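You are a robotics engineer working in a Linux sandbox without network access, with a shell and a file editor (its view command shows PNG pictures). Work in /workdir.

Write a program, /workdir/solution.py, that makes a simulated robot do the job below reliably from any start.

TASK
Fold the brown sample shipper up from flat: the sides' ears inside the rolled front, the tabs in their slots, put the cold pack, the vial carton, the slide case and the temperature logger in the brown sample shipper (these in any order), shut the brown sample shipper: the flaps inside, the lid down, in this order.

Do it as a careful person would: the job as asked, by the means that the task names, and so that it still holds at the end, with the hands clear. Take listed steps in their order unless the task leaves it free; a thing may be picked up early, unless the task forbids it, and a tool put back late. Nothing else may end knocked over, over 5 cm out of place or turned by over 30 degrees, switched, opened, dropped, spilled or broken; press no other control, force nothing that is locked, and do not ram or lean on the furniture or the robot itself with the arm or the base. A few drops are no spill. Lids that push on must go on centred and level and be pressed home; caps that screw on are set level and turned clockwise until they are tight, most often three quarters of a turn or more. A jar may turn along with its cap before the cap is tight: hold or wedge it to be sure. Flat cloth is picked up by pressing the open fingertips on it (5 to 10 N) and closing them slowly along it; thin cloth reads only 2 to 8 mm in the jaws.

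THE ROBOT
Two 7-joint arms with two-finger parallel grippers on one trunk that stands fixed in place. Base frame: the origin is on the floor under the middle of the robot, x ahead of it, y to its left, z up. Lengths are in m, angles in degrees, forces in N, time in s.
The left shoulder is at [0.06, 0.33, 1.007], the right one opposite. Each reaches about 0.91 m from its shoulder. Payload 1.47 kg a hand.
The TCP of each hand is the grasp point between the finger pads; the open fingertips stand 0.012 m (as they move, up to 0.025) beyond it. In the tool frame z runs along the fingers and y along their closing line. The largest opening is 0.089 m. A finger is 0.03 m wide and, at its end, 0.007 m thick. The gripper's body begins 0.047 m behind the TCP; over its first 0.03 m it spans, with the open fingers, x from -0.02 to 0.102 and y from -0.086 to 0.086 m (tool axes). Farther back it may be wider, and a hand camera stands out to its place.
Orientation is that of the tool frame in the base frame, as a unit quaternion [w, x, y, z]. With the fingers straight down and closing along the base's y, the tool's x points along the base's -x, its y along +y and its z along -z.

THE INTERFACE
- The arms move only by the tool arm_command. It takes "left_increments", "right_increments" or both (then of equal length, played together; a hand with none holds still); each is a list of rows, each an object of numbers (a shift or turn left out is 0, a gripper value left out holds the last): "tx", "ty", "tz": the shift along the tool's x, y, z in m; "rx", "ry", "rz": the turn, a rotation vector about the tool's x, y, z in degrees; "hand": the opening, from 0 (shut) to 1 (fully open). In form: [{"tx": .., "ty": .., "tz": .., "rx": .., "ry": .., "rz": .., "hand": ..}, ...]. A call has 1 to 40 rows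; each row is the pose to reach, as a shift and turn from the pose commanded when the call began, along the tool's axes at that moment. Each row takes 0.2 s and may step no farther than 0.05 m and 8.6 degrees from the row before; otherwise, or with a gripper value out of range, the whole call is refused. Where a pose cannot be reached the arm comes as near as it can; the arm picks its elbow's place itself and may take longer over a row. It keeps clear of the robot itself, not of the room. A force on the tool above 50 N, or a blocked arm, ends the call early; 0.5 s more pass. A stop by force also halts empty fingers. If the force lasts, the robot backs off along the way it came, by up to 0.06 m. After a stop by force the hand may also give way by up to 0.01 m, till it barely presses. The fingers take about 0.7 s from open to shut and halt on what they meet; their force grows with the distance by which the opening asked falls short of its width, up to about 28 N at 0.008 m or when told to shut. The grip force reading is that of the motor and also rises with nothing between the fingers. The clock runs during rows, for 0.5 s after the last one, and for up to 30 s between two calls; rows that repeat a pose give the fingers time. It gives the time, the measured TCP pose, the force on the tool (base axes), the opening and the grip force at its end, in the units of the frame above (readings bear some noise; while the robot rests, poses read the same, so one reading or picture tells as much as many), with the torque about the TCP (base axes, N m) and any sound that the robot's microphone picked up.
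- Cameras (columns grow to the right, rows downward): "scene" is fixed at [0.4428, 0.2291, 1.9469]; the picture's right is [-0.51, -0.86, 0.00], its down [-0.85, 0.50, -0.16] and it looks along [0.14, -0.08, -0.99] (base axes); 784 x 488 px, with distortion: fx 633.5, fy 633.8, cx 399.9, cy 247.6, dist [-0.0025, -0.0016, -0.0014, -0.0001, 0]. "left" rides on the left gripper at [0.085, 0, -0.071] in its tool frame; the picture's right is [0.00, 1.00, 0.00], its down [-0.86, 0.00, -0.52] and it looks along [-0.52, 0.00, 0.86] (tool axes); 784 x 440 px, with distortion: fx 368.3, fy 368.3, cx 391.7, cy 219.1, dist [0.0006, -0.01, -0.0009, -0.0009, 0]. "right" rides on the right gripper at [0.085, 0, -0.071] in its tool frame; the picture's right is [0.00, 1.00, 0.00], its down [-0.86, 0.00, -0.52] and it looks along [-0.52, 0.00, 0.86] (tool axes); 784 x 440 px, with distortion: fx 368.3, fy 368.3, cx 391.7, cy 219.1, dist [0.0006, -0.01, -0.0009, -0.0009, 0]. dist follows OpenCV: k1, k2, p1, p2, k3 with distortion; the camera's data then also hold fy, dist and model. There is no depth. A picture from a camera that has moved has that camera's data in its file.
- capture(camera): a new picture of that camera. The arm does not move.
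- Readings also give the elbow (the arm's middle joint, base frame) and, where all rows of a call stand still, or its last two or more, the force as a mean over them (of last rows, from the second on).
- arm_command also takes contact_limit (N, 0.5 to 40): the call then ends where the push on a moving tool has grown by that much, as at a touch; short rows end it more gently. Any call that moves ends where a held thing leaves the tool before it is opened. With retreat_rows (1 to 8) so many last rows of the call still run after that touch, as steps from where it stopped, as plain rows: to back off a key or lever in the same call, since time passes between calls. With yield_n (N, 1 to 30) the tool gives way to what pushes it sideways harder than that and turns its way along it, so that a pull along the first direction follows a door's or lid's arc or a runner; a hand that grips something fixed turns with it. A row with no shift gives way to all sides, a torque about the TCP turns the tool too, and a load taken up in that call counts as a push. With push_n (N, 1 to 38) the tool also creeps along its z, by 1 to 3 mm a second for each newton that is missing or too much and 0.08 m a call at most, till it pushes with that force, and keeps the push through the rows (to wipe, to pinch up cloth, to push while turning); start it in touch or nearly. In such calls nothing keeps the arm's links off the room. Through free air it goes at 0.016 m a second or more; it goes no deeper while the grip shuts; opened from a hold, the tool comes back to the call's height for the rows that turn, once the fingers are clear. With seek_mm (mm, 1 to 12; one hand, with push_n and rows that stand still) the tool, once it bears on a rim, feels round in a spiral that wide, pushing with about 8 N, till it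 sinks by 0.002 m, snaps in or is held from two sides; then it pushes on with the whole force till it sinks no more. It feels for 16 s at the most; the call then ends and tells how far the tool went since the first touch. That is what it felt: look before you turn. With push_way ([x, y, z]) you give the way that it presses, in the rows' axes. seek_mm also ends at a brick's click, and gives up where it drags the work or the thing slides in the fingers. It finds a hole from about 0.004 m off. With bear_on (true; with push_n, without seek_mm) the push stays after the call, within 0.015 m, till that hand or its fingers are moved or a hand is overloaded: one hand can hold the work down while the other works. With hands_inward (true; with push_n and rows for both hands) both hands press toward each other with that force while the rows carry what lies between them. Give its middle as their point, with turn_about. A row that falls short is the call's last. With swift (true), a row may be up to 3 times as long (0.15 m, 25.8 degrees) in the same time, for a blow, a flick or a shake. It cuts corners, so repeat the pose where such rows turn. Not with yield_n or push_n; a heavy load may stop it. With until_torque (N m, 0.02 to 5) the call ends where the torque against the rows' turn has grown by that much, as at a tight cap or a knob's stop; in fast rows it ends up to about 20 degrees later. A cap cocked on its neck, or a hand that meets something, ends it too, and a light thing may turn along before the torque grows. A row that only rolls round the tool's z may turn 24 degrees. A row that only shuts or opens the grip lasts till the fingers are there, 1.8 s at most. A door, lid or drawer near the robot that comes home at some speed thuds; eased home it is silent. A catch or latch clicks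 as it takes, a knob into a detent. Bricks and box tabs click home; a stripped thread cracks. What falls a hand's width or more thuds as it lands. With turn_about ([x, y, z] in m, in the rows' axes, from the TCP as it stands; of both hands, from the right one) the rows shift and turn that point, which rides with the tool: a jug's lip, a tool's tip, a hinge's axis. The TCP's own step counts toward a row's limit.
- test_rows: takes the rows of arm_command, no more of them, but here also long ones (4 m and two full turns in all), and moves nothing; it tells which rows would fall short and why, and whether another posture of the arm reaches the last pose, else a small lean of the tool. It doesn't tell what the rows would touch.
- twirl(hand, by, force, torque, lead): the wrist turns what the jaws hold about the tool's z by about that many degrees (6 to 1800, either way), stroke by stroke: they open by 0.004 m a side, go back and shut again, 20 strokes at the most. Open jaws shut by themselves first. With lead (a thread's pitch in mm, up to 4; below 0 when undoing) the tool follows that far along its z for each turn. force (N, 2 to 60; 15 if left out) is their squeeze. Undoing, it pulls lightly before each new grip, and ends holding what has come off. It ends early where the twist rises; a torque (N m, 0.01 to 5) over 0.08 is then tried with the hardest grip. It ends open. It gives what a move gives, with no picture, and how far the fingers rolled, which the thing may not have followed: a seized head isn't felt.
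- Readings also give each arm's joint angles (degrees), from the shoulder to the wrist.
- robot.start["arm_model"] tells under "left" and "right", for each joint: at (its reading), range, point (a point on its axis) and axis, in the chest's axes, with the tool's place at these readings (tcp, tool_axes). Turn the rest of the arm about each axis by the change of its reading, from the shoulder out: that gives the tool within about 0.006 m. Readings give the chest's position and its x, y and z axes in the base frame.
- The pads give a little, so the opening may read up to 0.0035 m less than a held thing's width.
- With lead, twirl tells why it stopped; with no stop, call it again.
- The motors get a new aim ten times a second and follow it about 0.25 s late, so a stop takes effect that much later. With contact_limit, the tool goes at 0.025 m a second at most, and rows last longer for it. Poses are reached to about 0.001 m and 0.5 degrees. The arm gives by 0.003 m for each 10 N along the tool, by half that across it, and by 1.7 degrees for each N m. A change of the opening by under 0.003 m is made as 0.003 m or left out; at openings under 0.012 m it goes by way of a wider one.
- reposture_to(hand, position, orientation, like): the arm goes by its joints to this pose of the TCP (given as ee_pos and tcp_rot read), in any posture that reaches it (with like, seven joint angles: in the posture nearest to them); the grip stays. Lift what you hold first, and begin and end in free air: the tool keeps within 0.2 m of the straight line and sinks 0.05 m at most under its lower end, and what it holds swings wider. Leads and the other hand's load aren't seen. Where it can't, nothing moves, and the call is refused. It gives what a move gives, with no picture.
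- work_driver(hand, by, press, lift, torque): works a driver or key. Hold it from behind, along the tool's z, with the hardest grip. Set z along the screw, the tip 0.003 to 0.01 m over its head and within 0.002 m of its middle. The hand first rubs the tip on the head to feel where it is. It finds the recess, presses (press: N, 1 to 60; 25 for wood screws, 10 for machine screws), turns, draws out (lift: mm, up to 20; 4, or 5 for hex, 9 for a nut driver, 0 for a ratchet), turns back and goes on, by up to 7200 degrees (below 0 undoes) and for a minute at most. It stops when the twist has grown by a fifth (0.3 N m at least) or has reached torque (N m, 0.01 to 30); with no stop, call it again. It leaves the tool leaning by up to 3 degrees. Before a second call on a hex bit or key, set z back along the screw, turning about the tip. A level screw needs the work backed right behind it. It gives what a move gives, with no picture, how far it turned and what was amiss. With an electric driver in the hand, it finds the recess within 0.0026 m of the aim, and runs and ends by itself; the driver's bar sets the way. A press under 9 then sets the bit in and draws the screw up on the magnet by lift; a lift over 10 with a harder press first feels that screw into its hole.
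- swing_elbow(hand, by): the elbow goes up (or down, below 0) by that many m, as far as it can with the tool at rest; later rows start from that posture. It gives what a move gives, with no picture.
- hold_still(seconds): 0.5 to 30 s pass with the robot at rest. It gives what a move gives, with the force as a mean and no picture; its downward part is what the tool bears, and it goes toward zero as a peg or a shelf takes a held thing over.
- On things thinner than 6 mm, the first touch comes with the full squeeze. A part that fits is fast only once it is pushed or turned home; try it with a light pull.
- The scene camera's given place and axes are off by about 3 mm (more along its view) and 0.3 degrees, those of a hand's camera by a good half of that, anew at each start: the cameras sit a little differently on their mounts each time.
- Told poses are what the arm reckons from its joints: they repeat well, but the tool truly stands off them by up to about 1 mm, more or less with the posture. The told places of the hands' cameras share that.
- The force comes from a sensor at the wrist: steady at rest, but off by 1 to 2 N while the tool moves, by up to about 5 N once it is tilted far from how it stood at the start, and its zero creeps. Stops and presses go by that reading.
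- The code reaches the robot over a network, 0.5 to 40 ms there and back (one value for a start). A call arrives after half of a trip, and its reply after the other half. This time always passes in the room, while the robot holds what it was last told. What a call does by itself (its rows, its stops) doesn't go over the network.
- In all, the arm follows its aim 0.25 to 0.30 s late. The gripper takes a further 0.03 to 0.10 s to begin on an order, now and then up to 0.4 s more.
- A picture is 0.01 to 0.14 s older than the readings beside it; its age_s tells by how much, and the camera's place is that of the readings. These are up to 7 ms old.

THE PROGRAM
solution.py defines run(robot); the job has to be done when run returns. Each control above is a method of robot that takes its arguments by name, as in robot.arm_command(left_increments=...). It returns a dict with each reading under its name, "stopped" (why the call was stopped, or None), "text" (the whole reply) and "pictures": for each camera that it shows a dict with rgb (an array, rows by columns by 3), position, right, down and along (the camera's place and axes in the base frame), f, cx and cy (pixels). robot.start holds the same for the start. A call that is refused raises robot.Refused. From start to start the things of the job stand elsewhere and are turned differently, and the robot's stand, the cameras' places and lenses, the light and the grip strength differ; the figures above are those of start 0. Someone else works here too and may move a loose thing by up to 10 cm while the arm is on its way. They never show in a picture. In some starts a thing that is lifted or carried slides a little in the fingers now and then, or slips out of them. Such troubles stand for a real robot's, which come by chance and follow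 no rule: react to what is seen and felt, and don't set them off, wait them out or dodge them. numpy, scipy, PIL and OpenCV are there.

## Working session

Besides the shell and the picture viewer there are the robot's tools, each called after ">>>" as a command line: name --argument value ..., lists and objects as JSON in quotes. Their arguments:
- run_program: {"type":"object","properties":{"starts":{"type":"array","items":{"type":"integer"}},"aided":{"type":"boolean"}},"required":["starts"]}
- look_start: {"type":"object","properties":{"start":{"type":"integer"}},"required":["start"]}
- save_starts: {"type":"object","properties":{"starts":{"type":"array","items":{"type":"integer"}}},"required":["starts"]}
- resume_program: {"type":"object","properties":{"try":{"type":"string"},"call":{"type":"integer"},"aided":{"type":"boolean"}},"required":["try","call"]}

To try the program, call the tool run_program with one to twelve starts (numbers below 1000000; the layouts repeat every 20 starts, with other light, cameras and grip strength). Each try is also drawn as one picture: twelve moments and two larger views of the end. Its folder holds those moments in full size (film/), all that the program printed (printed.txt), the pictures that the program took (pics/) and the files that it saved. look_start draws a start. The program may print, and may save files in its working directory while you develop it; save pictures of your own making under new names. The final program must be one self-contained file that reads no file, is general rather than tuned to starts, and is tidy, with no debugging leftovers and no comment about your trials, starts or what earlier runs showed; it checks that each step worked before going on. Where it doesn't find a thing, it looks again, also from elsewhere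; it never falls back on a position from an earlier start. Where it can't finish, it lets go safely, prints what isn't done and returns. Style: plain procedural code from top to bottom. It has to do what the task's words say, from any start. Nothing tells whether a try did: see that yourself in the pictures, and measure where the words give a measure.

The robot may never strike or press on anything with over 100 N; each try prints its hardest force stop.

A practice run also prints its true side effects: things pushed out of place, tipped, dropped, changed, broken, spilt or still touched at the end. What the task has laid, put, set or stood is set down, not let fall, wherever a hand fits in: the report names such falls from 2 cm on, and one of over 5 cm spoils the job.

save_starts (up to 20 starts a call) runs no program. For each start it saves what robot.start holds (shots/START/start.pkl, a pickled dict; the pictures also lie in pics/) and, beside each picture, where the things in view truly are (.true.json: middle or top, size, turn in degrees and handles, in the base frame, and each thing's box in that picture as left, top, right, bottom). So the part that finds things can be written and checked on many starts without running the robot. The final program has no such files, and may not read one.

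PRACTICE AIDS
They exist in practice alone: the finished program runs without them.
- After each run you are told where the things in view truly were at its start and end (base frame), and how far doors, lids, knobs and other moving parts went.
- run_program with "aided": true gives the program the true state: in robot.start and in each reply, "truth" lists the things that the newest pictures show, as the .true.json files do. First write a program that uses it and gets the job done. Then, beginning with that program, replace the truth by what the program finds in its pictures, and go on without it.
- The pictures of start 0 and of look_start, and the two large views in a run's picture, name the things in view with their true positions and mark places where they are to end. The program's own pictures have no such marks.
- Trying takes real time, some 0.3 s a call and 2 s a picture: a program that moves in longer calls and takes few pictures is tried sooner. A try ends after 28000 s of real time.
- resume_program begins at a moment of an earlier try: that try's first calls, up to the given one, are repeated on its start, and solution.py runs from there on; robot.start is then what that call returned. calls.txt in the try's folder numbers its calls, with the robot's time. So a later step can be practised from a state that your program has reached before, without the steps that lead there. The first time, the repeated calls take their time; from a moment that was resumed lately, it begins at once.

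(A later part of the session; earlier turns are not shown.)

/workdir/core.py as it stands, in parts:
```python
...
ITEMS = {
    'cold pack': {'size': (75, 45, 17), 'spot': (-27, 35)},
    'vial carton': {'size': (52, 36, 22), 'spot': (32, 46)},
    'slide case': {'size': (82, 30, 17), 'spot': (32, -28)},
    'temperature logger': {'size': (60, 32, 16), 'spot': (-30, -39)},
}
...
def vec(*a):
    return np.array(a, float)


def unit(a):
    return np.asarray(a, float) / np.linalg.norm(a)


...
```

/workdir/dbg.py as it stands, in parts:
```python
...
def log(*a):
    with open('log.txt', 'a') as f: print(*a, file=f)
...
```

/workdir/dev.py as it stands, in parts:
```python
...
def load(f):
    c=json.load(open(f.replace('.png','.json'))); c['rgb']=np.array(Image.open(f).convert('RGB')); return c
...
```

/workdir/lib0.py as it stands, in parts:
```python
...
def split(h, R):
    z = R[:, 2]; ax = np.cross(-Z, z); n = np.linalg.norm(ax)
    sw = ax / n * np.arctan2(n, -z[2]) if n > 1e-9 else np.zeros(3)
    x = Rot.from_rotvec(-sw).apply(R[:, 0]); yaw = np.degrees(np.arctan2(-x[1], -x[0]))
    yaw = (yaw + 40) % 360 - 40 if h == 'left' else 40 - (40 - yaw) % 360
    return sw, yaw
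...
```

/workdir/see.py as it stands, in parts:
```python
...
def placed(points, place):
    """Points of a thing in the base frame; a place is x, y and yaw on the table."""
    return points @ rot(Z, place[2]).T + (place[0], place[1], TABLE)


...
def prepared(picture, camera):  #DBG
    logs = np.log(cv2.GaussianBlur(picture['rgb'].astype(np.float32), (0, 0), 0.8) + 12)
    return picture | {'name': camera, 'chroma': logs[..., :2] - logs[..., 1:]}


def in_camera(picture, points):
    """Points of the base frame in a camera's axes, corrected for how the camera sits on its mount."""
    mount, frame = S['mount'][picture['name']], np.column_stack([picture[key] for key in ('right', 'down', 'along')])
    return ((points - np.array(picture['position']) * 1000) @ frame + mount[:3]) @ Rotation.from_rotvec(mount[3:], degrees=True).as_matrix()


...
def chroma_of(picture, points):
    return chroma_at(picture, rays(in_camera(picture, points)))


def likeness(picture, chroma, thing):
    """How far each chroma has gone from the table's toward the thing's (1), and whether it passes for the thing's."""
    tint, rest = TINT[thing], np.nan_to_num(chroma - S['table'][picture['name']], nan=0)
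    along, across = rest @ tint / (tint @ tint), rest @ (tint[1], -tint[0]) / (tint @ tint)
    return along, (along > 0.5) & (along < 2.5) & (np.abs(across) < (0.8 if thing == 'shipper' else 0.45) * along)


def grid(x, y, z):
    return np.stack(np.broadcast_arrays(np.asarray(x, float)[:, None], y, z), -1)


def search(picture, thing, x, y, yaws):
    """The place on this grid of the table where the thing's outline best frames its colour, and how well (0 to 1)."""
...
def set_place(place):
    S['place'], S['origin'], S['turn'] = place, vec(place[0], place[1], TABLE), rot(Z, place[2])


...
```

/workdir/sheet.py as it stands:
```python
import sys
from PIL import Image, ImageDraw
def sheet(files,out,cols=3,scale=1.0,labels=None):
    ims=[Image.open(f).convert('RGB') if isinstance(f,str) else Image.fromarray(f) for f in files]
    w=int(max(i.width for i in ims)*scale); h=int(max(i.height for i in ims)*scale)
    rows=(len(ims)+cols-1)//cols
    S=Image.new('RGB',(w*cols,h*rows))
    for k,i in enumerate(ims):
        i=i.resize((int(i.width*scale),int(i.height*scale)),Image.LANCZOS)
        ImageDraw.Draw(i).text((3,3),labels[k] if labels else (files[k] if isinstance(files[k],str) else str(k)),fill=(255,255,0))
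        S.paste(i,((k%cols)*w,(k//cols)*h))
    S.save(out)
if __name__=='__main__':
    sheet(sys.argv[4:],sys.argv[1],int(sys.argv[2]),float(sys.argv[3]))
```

```bash
cd /workdir; ls runs/048_start22 runs/048_start22/film
```

```text
runs/048_start22:
calls.txt
film
film.png
log.jsonl
log.txt
pics
printed.txt
solution.py
state0.txt
state1.txt
state10.txt
state11.txt
state12.txt
state13.txt
state14.txt
state2.txt
state3.txt
state4.txt
state5.txt
state6.txt
state7.txt
state8.txt
state9.txt

runs/048_start22/film:
00_0s.png
01_37s.png
02_78s.png
03_113s.png
04_178s.png
05_273s.png
06_388s.png
07_456s.png
08_507s.png
09_550s.png
10_627s.png
11_680s.png
```

```bash
cd /workdir; grep "item\|down\|=====" runs/048_start22/log.txt | cut -c1-160 | sed -n '6,40p'; ls runs/048_start22/pics | tail -8; python3 sheet.py v/a.png 2 1 runs/048_start22/film/11_680s.png $(ls runs/048_start22/pics/*.png | tail -3)
```

```text
===== 5 put in item 1 341.9 call 220
   item cold pack [ -74.6 -285.6] err (array([ 1. ,  1.3, -0.4]), 0.858, 0) 0.63 11 call 222
361.9 down 45.199999999999996 [-27.2  35.9   9.4] L(0 0 -0) R(0 0 0) 
   item cold pack [-26.8  31.4] err (array([ 1. , -4.6,  0.6]), 0.861, 0) 0.67 8 call 230
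===== 6 put in item 2 368.3 call 234
   item temperature logger [ 140.2 -208. ] err (array([ 1.2, -0.5,  1.8]), 0.858, 0) 0.78 8 call 236
385.7 down 32.0 [-29.9 -39.5   7.8] L(0 0 0) R(1 -0 1) 
   item temperature logger [-29.6 -37.8] err (array([0.7, 0.6, 0.4]), 0.861, 0) 0.84 11 call 244
===== 7 put in item 3 391.5 call 248
   item slide case [  73.7 -286. ] err (array([ 0.8,  3.5, -0.6]), 0.858, 0) 0.7 7 call 250
408.1 down 30.0 [ 32.  -28.1   9.2] L(0 0 0) R(0 -0 1) 
   item slide case [ 32.1 -32.9] err (array([ 0.8, -0.7,  0.1]), 0.861, 0) 0.88 14 call 258
===== 8 put in item 4 413.8 call 262
   item vial carton [  16.2 -282. ] err (array([ 0.1,  0.7, -0.1]), 0.861, 0) 0.81 9 call 264
428.1 down 36.0 [31.5 46.4  9.5] L(0 0 0) R(1 -0 0) 
   item vial carton [31.4 44.2] err (array([-0.3, -1. , -1.3]), 0.864, 0) 1.0 10 call 272
===== 9 make room for the lid 434.8 call 276
===== 10 crease the near wing 456.3 call 285
===== 11 crease the far wing 498.3 call 321
===== 12 crease the flap 542.0 call 357
===== 13 make room for the hands 595.0 call 392
===== 14 tuck the flaps in and shut the lid 595.0 call 395
480_right.json
480_right.png
482_scene.json
482_scene.png
483_left.json
483_left.png
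484_right.json
484_right.png
```

View /workdir/v/a.png

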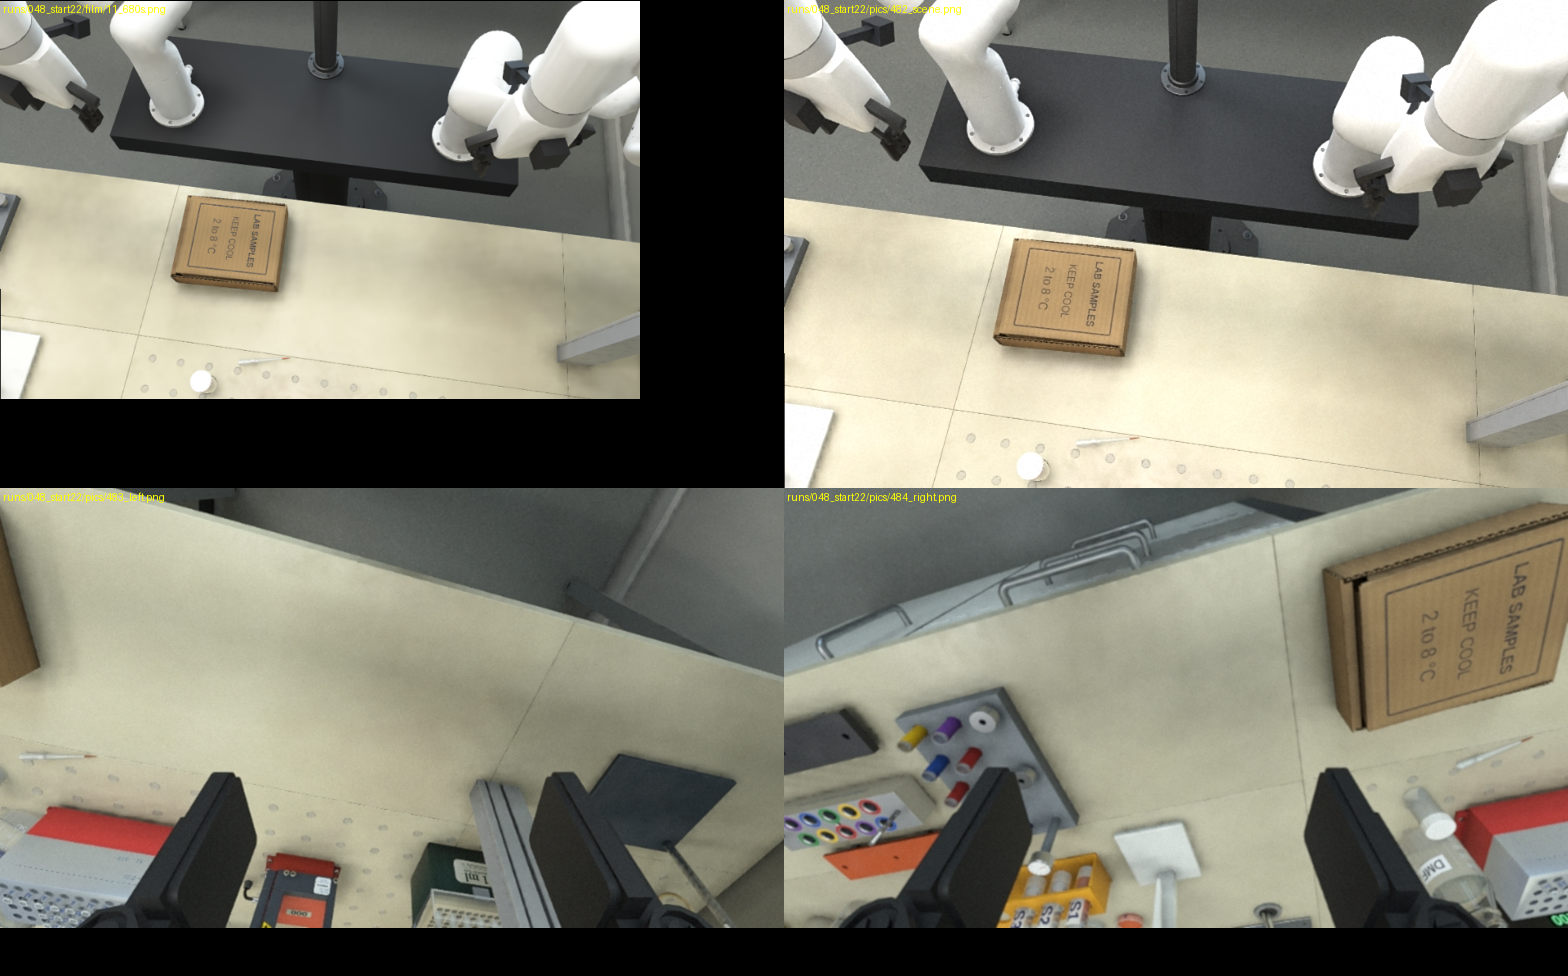

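```bash
cd /workdir; cat dev.py; ls runs/048_start22/pics | sed -n '60,100p' | tr '\n' ' '; grep -n capture runs/048_start22/calls.txt | sed -n '30,50p'; cat runs/048_start22/pics/480_right.json | head -c 900
```

```text
import numpy as np, cv2, json, pickle
from PIL import Image
def load(f):
    c=json.load(open(f.replace('.png','.json'))); c['rgb']=np.array(Image.open(f).convert('RGB')); return c
def project(c,P):
    d=np.asarray(P,float)-np.array(c['position'])
    z=d@np.array(c['along']); x=d@np.array(c['right'])/z; y=d@np.array(c['down'])/z
    k1,k2,p1,p2,k3=c.get('dist',[0]*5); r2=x*x+y*y; r2=np.minimum(r2,4); g=1+k1*r2+k2*r2*r2+k3*r2**3
    u=x*g+2*p1*x*y+p2*(r2+2*x*x); v=y*g+p1*(r2+2*y*y)+2*p2*x*y
    u=np.where(z>0.01,u,1e3)
    return np.stack([c['f']*u+c['cx'],c.get('fy',c['f'])*v+c['cy']],-1)
def ortho(c,o,yaw,z,ur,vr,res):
    # rows: u (box x) downward; columns: v (box y) to the right
    u=np.arange(ur[0],ur[1],res); v=np.arange(vr[0],vr[1],res)
    U,V=np.meshgrid(u,v,indexing='ij'); a=np.radians(yaw)
    P=np.stack([o[0]+U*np.cos(a)-V*np.sin(a),o[1]+U*np.sin(a)+V*np.cos(a),np.full(U.shape,z)],-1)
    px=project(c,P).astype(np.float32)
    return cv2.remap(c['rgb'],px[...,0],px[...,1],cv2.INTER_CUBIC)
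def grid(im,ur,vr,res,stepm=0.02):
    im=im.copy()
    for u in np.arange(np.ceil(ur[0]/stepm)*stepm,ur[1],stepm):
        r=int(round((u-ur[0])/res)); im[r:r+1,::4]=(0,0,255); cv2.putText(im,'%d'%round(u*1000),(2,r-2),0,0.4,(255,255,0))
    for v in np.arange(np.ceil(vr[0]/stepm)*stepm,vr[1],stepm):
        r=int(round((v-vr[0])/res)); im[::4,r:r+1]=(0,0,255); cv2.putText(im,'%d'%round(v*1000),(r+2,12),0,0.4,(255,255,0))
    return im
def truth(i):
    T={}
    for c in ['scene','left','right']:
        for t in json.load(open(f'shots/{i}/pics/000_{c}.true.json'))['things']: T[t['name']]=t
    return T
def start(i): return pickle.load(open(f'shots/{i}/start.pkl','rb'))
194_scene.png 195_left.json 195_left.png 196_right.json 196_right.png 251_scene.json 251_scene.png 252_left.json 252_left.png 253_right.json 253_right.png 255_right.json 255_right.png 264_right.json 264_right.png 266_scene.json 266_scene.png 267_left.json 267_left.png 268_right.json 268_right.png 270_right.json 270_right.png 279_right.json 279_right.png 281_scene.json 281_scene.png 282_left.json 282_left.png 283_right.json 283_right.png 285_right.json 285_right.png 293_right.json 293_right.png 296_scene.json 296_scene.png 297_left.json 297_left.png 298_right.json 298_right.png 218:218 341.9 s capture
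219:219 341.9 s capture
220:220 342.0 s capture
222:222 352.1 s capture
230:230 364.6 s capture
232:232 368.3 s capture
233:233 368.3 s capture
234:234 368.3 s capture
236:236 377.5 s capture
244:244 388.1 s capture
246:246 391.5 s capture
247:247 391.6 s capture
248:248 391.6 s capture
250:250 399.7 s capture
258:258 410.5 s capture
260:260 413.8 s capture
261:261 413.9 s capture
262:262 413.9 s capture
264:264 419.6 s capture
272:272 431.0 s capture
274:274 434.8 s capture
{"position": [0.2493, -0.3096, 1.199], "right": [0.2561, 0.9666, 0.0061], "down": [0.8259, -0.222, 0.5181], "along": [0.5023, -0.1276, -0.8553], "f": 368.3, "cx": 391.7, "cy": 219.1, "fy": 368.3, "dist": [0.0006, -0.01, -0.0009, -0.0009, 0], "model": "radial", "age_s": 0.027}
```

```bash
cd /workdir; cat > cl.py <<'EOF'
import glob, re, pickle, sys, numpy as np, os
from dev import load
G = {}
exec(''.join(open(f).read() for f in ['core.py', 'see.py', 'load.py']), G)
G['seen_item'] = lambda *a: None; G['log'] = lambda *a: None
S = G['S']
data = []
for run in sorted(glob.glob('runs/04[78]_start*')):
    if not os.path.exists(run + '/state5.txt'): continue
    st = pickle.loads(eval(open(run + '/state5.txt').read()))
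    pics = sorted(glob.glob(run + '/pics/*.png'), key=lambda f: int(f.split('/')[-1].split('_')[0]))
    num = [int(f.split('/')[-1].split('_')[0]) for f in pics]
    single = [f for f, n in zip(pics, num) if n - 1 not in num and n + 1 not in num and n > 100]
    lines = [l for l in open(run + '/log.txt') if l.startswith('   item')]
    if len(single) != len(lines): print(run, len(single), len(lines)); continue
    S.update(st); G['set_place'](st['place'])
    for f, l in zip(single, lines):
        m = re.match(r'   item (.*?) \[(.*?)\] err \(array\(\[(.*?)\]\), (.*?), (.*?)\)', l)
        name, uv, err = m.group(1), np.array(m.group(2).split(), float), np.array(m.group(3).split(','), float)
        pic = G['prepared'](load(f), f.split('_')[-1][:-4])
        G['take_picture'] = lambda h: pic
        try: place = G['close_look']('right', name, G['to_base']((*uv, 0)))
        except Exception as e: print(f, e); continue
        data.append(dict(file=f, name=name, true=place - err, z=float(m.group(4)), tilt=float(m.group(5)), state=st, err=err))
        print(f, name, err, m.group(4))
pickle.dump(data, open('close.pkl', 'wb'))
EOF
python3 cl.py
```

```text
runs/048_start20/pics/366_left.png temperature logger [-0.1  2.8 -1. ] 0.858
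runs/048_start20/pics/374_left.png temperature logger [-0.1  2.1  0.6] 0.861
runs/048_start20/pics/381_left.png cold pack [-0.4  2.5 -0.3] 0.858
runs/048_start20/pics/389_left.png cold pack [ 0.9  3.4 -0. ] 0.861
runs/048_start20/pics/395_left.png slide case [ 0.8  2.  -0.2] 0.858
runs/048_start20/pics/403_left.png slide case [ 1.   5.4 -0. ] 0.861
runs/048_start20/pics/409_left.png vial carton [0.9 0.2 0.1] 0.861
runs/048_start20/pics/417_left.png vial carton [ 0.4  2.7 -0.2] 0.864
runs/048_start22/pics/255_right.png cold pack [ 1.   1.3 -0.4] 0.858
runs/048_start22/pics/264_right.png cold pack [ 1.  -4.6  0.6] 0.861
runs/048_start22/pics/270_right.png temperature logger [ 1.2 -0.5  1.8] 0.858
runs/048_start22/pics/279_right.png temperature logger [0.7 0.6 0.4] 0.861
runs/048_start22/pics/285_right.png slide case [ 0.8  3.5 -0.6] 0.858
runs/048_start22/pics/293_right.png slide case [ 0.8 -0.7  0.1] 0.861
runs/048_start22/pics/300_right.png vial carton [ 0.1  0.7 -0.1] 0.861
runs/048_start22/pics/308_right.png vial carton [-0.3 -1.  -1.3] 0.864
runs/048_start24 7 6
runs/048_start27/pics/254_right.png temperature logger [ 0.4 -1.7  1.4] 0.858
runs/048_start27/pics/263_right.png temperature logger [ 2.8 -0.   0.2] 0.861
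runs/048_start27/pics/269_right.png cold pack [ 0.1 -1.7  3.3] 0.858
runs/048_start27/pics/278_right.png cold pack [ 4.1 -3.7  0.5] 0.861
runs/048_start27/pics/284_right.png vial carton [1.6 1.  0.2] 0.861
runs/048_start27/pics/294_right.png slide case [ 2.7  0.2 -0.4] 0.858
runs/048_start27/pics/302_right.png slide case [ 2.   0.3 -0.6] 0.861
runs/048_start27/pics/309_right.png vial carton [ 3.4  1.6 -0. ] 0.861
runs/048_start27/pics/317_right.png vial carton [ 1.9  0.5 -0.3] 0.864
runs/048_start28/pics/256_right.png temperature logger [ 3.5  1.6 -0.1] 0.858
runs/048_start28/pics/265_right.png temperature logger [-0.6 -4.4  0.3] 0.861
runs/048_start28/pics/271_right.png cold pack [-1.8 -3.1  0.2] 0.858
runs/048_start28/pics/280_right.png cold pack [-1.9 -6.   0.2] 0.861
runs/048_start28/pics/286_right.png vial carton [ 2.4 -2.1  0.5] 0.861
runs/048_start28/pics/294_right.png vial carton [-0.5 -3.9  0.1] 0.864
runs/048_start28/pics/301_right.png slide case [ 2.  -3.1  0.2] 0.858
runs/048_start28/pics/309_right.png slide case [-1.9 -6.6  0.3] 0.861
runs/048_start31/pics/258_right.png temperature logger [-0.9 -3.2  0.6] 0.858
runs/048_start31/pics/267_right.png temperature logger [-0.7 -3.8 -0.1] 0.861
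runs/048_start31/pics/273_right.png vial carton [-2.6 -1.6  0. ] 0.861
runs/048_start31/pics/282_right.png vial carton [-1.1 -3.9 -0.6] 0.864
runs/048_start31/pics/288_right.png slide case [-0.4 -0.7 -0.1] 0.858
runs/048_start31/pics/296_right.png slide case [-1.  -3.2  0. ] 0.861
runs/048_start31/pics/303_right.png cold pack [ 1.3 -2.1  0.3] 0.858
runs/048_start31/pics/311_right.png cold pack [-1.5 -5.8 -0.4] 0.861
runs/048_start33 2 1
runs/048_start37/pics/252_right.png temperature logger [1.6 0.4 1.3] 0.858
runs/048_start37/pics/261_right.png temperature logger [ 0.1 -0.4 -0.1] 0.861
runs/048_start37/pics/267_right.png cold pack [ 1.6  0.  -0.1] 0.858
runs/048_start37/pics/276_right.png cold pack [-1.1 -2.8 -0.5] 0.861
runs/048_start37/pics/282_right.png slide case [1.5 0.7 0.4] 0.858
runs/048_start37/pics/291_right.png slide case [1.4 2.9 0.4] 0.858
runs/048_start37/pics/300_right.png slide case [ 1.2 -2.8  0.2] 0.858
runs/048_start37/pics/308_right.png slide case [0.2 0.2 0.4] 0.861
runs/048_start37/pics/315_right.png vial carton [ 1.5  1.9 -0.4] 0.861
```

```bash
cd /workdir; cat > cl2.py <<'EOF'
import pickle, sys, numpy as np, cv2
from dev import load
G = {}
exec(''.join(open(f).read() for f in ['core.py', 'see.py', 'load.py']), G)
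G['seen_item'] = lambda *a: None; G['log'] = lambda *a: None
S = G['S']
data = pickle.load(open('close.pkl', 'rb'))
def px(pic, pts):
    r = G['rays'](G['in_camera'](pic, pts)); return r * pic['f'] + (pic['cx'], pic['cy'])
tiles = []
for d in [d for d in data if any(k in d['file'] for k in sys.argv[1:])]:
    S.update(d['state']); G['set_place'](S['place'])
    pic = G['prepared'](load(d['file']), d['file'].split('_')[-1][:-4])
    c = px(pic, G['placed'](G['solids'](d['name'])[0][0] + (0, 0, 3 * (abs(d['z'] - (0.85 + G['ITEMS'][d['name']]['size'][2] / 2000)) > 0.002)), d['true']))
    m = c.mean(0).astype(int); k = 4
    x0, y0 = max(0, m[0] - 70), max(0, m[1] - 75)
    im = cv2.resize(pic['rgb'][y0:y0 + 150, x0:x0 + 140], None, fx=k, fy=k, interpolation=cv2.INTER_CUBIC).copy()
    for p in c: cv2.circle(im, tuple(((p - (x0, y0)) * k).astype(int).tolist()), 3, (255, 0, 0), -1)
    G['take_picture'] = lambda h: pic
    place = G['close_look']('right', d['name'], d['true'])
    _, pts, nor, edge = S['edges'][0]
    r = G['rays'](G['in_camera'](pic, G['placed'](pts, place)))
    e = (r + nor * (edge - (r * nor).sum(1))[:, None]) * pic['f'] + (pic['cx'], pic['cy'])
    for p in e: cv2.circle(im, tuple(((p - (x0, y0)) * k).astype(int).tolist()), 2, (0, 255, 0), -1)
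    cv2.putText(im, d['file'][9:].replace('/pics', '') + str(np.round(place - d['true'], 1)), (5, 15), 0, 0.5, (255, 255, 0))
    t = np.zeros((600, 560, 3), np.uint8); t[:im.shape[0], :im.shape[1]] = im; tiles.append(t)
while len(tiles) % 3: tiles.append(tiles[0] * 0)
cv2.imwrite('v/a.png', np.vstack([np.hstack(tiles[i:i + 3]) for i in range(0, len(tiles), 3)])[..., ::-1])
EOF
python3 cl2.py 22/pics/264 22/pics/285 27/pics/269 28/pics/309 28/pics/256 37/pics/300
```

```text
(no output)
```

View /workdir/v/a.png

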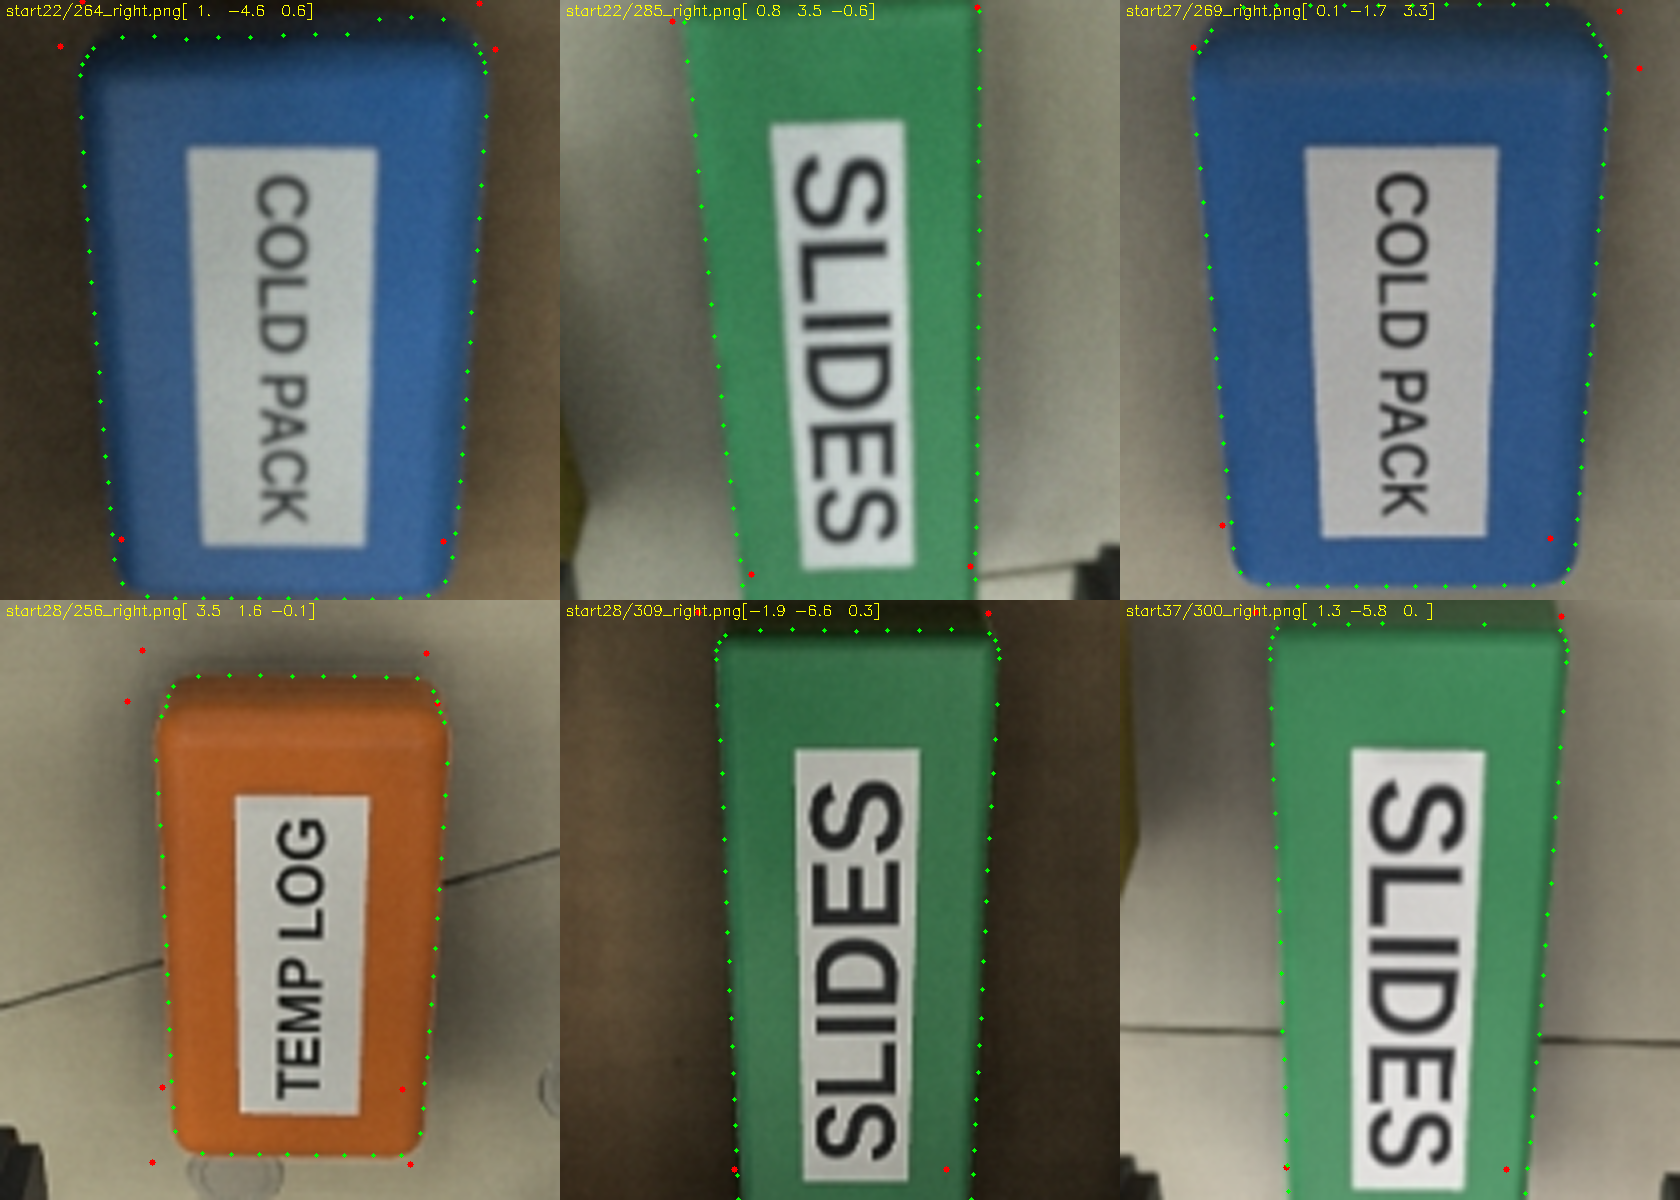

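```bash
cd /workdir; cat > cl3.py <<'EOF'
import pickle, sys, numpy as np, cv2
from dev import load
np.set_printoptions(precision=1, suppress=True)
G = {}
exec(''.join(open(f).read() for f in ['core.py', 'see.py', 'load.py']), G)
globals().update({k: G[k] for k in G if not k.startswith('__')})
data = pickle.load(open('close.pkl', 'rb'))
def label_place(picture, name, guess, floor):
    length, width, height = ITEMS[name]['size']
    x, y = (np.arange(-side / 2 - 6, side / 2 + 6, 0.4) for side in (length, width))
    coloured = likeness(picture, chroma_of(picture, placed(grid(x, y, height + floor), guess)), name)[0] > 0.5
    outlines, nesting = cv2.findContours(coloured.astype(np.uint8), cv2.RETR_CCOMP, cv2.CHAIN_APPROX_NONE)
    holes = [o for o, n in zip(outlines, nesting[0]) if n[3] >= 0]
    (j, i), sides, turn = cv2.minAreaRect(max(holes, key=cv2.contourArea))
    centre = placed(vec(x[0] + 0.4 * i, y[0] + 0.4 * j, 0), guess)
    return vec(centre[0], centre[1], guess[2] - ((turn + 45) % 90 - 45)), np.sort(sides) * 0.4
for d in data:
    S.update(d['state']); set_place(S['place'])
    pic = prepared(load(d['file']), d['file'].split('_')[-1][:-4])
    floor = 3 * (abs(d['z'] - (0.85 + ITEMS[d['name']]['size'][2] / 2000)) > 0.002)
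    around = np.arange(-150, 150, 1.5)
    guess, score = search(pic, d['name'], d['true'][0] + around, d['true'][1] + around, range(0, 180, 6))
    try: place, sides = label_place(pic, d['name'], guess, floor)
    except Exception as e: print(d['file'], e); continue
    e = place - d['true']; e[2] = (e[2] + 90) % 180 - 90
    away = unit((vec(*d['true'][:2], 0) - np.array(pic['position']) * 1000) * (1, 1, 0))
    print(d['file'][9:], d['name'][:5], floor, 'old', d['err'], 'new', e, 'away %.1f' % (e[:2] @ away[:2]), sides)
EOF
python3 cl3.py
```

```text
start20/pics/366_left.png tempe 0 old [-0.1  2.8 -1. ] new [ 0.2  1.4 -0.2] away 1.2 [15.9 43.5]
start20/pics/374_left.png tempe 3 old [-0.1  2.1  0.6] new [-0.2  1.   0.3] away 1.0 [16.1 43.6]
start20/pics/381_left.png cold  0 old [-0.4  2.5 -0.3] new [ 0.7  1.  -0.2] away 0.9 [21.4 53.7]
start20/pics/389_left.png cold  3 old [ 0.9  3.4 -0. ] new [0.8 1.2 0.2] away 1.3 [21.5 53.7]
start20/pics/395_left.png slide 0 old [ 0.8  2.  -0.2] new [ 0.9  1.4 -0.5] away 1.5 [15.  58.9]
start20/pics/403_left.png slide 3 old [ 1.   5.4 -0. ] new [ 0.7  1.1 -0.1] away 1.1 [15.  58.9]
start20/pics/409_left.png vial  0 old [0.9 0.2 0.1] new [0.7 0.  0.3] away 0.6 [17.8 38. ]
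start20/pics/417_left.png vial  3 old [ 0.4  2.7 -0.2] new [-0.   1.   0.3] away 1.0 [17.8 38. ]
start22/pics/255_right.png cold  0 old [ 1.   1.3 -0.4] new [-0.6  0.2 -0.5] away -0.7 [21.3 53.3]
start22/pics/264_right.png cold  3 old [ 1.  -4.6  0.6] new [0.2 0.2 0.4] away -0.2 [22.  54.1]
start22/pics/270_right.png tempe 0 old [ 1.2 -0.5  1.8] new [ 0.9  0.7 -0.2] away -0.5 [16.2 43.7]
start22/pics/279_right.png tempe 3 old [0.7 0.6 0.4] new [0.4 1.3 1. ] away -1.3 [16.  43.6]
start22/pics/285_right.png slide 0 old [ 0.8  3.5 -0.6] new [ 0.6  1.  -0.5] away -1.1 [15.3 58.7]
start22/pics/293_right.png slide 3 old [ 0.8 -0.7  0.1] new [0.8 1.  0.2] away -0.9 [15.3 58.6]
start22/pics/300_right.png vial  0 old [ 0.1  0.7 -0.1] new [-0.   1.5 -0. ] away -1.5 [18.  37.7]
start22/pics/308_right.png vial  3 old [-0.3 -1.  -1.3] new [-0.7  0.5 -1.6] away -0.6 [17.6 38.4]
start27/pics/254_right.png tempe 0 old [ 0.4 -1.7  1.4] new [ 1.4 -0.3 -0.1] away -0.7 [16.2 43.7]
start27/pics/263_right.png tempe 3 old [ 2.8 -0.   0.2] new [1.8 2.5 0.2] away -1.7 [15.9 43.1]
start27/pics/269_right.png cold  0 old [ 0.1 -1.7  3.3] new [1.6 0.1 3.1] away -1.6 [21.2 53.1]
start27/pics/278_right.png cold  3 old [ 4.1 -3.7  0.5] new [1.5 1.7 0.2] away -1.0 [21.5 53.3]
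start27/pics/284_right.png vial  0 old [1.6 1.  0.2] new [ 1.3  1.9 -0. ] away -1.8 [17.7 37.6]
start27/pics/294_right.png slide 0 old [ 2.7  0.2 -0.4] new [ 3.   1.  -0.7] away -1.9 [15.1 58.5]
start27/pics/302_right.png slide 3 old [ 2.   0.3 -0.6] new [ 1.3  2.  -0.3] away -1.4 [15.1 58.2]
start27/pics/309_right.png vial  0 old [ 3.4  1.6 -0. ] new [3.2 1.9 0.2] away -1.2 [17.7 38.1]
start27/pics/317_right.png vial  3 old [ 1.9  0.5 -0.3] new [1.1 2.7 0.2] away -2.1 [17.6 37.6]
start28/pics/256_right.png tempe 0 old [ 3.5  1.6 -0.1] new [2.  1.4 0. ] away 1.5 [15.2 42.8]
start28/pics/265_right.png tempe 3 old [-0.6 -4.4  0.3] new [ 0.2 -2.6  0.1] away 2.1 [16.2 43.4]
start28/pics/271_right.png cold  0 old [-1.8 -3.1  0.2] new [-1.4 -1.6 -0.1] away 2.1 [21.2 53.2]
start28/pics/280_right.png cold  3 old [-1.9 -6.   0.2] new [ 0.2 -2.1 -0.3] away 1.7 [21.8 53.8]
start28/pics/286_right.png vial  0 old [ 2.4 -2.1  0.5] new [ 2.3 -1.8  0.4] away 2.1 [17.8 37.8]
start28/pics/294_right.png vial  3 old [-0.5 -3.9  0.1] new [ 0.7 -2.5  0.4] away 1.8 [17.8 38. ]
start28/pics/301_right.png slide 0 old [ 2.  -3.1  0.2] new [ 2.  -2.5  0.1] away 2.3 [15.  58.8]
start28/pics/309_right.png slide 3 old [-1.9 -6.6  0.3] new [ 0.2 -2.9  0.3] away 2.4 [15.  58.5]
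start31/pics/258_right.png tempe 0 old [-0.9 -3.2  0.6] new [-0.8 -2.6  0.6] away 2.8 [16.2 44.4]
start31/pics/267_right.png tempe 3 old [-0.7 -3.8 -0.1] new [-0.6 -2.4 -0.4] away 2.4 [16.2 44.2]
start31/pics/273_right.png vial  0 old [-2.6 -1.6  0. ] new [-2.7 -1.7  0. ] away 3.2 [18.  38.5]
start31/pics/282_right.png vial  3 old [-1.1 -3.9 -0.6] new [-0.5 -2.  -0.6] away 2.0 [18.  38.4]
start31/pics/288_right.png slide 0 old [-0.4 -0.7 -0.1] new [-0.3 -0.9 -0.2] away 0.8 [15.3 59.8]
start31/pics/296_right.png slide 3 old [-1.  -3.2  0. ] new [-0.7 -1.2  0.3] away 1.2 [15.2 59.6]
start31/pics/303_right.png cold  0 old [ 1.3 -2.1  0.3] new [ 0.6 -1.3  0.3] away 1.4 [21.7 54.4]
start31/pics/311_right.png cold  3 old [-1.5 -5.8 -0.4] new [-1.1 -1.8 -0.2] away 1.9 [22.  54.6]
start37/pics/252_right.png tempe 0 old [1.6 0.4 1.3] new [ 0.7  0.5 -0.1] away 0.7 [16.  43.8]
start37/pics/261_right.png tempe 3 old [ 0.1 -0.4 -0.1] new [ 0.8  1.3 -0.1] away -1.5 [16.3 43.6]
start37/pics/267_right.png cold  0 old [ 1.6  0.  -0.1] new [0.8 1.5 0.1] away -1.5 [21.7 54. ]
start37/pics/276_right.png cold  3 old [-1.1 -2.8 -0.5] new [ 1.1  1.6 -0.4] away -1.9 [21.8 54.1]
start37/pics/282_right.png slide 0 old [1.5 0.7 0.4] new [1.6 1.  0.1] away -1.0 [15.3 59.4]
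start37/pics/291_right.png slide 0 old [1.4 2.9 0.4] new [1.5 1.2 0.4] away -1.2 [15.3 59.4]
start37/pics/300_right.png slide 0 old [ 1.2 -2.8  0.2] new [ 1.3 -2.1 -0. ] away 2.2 [15.3 59.3]
start37/pics/308_right.png slide 3 old [0.2 0.2 0.4] new [1.3 2.3 0.6] away -2.7 [15.4 59.2]
start37/pics/315_right.png vial  0 old [ 1.5  1.9 -0.4] new [1.5 2.  0. ] away -2.0 [17.6 38. ]
```

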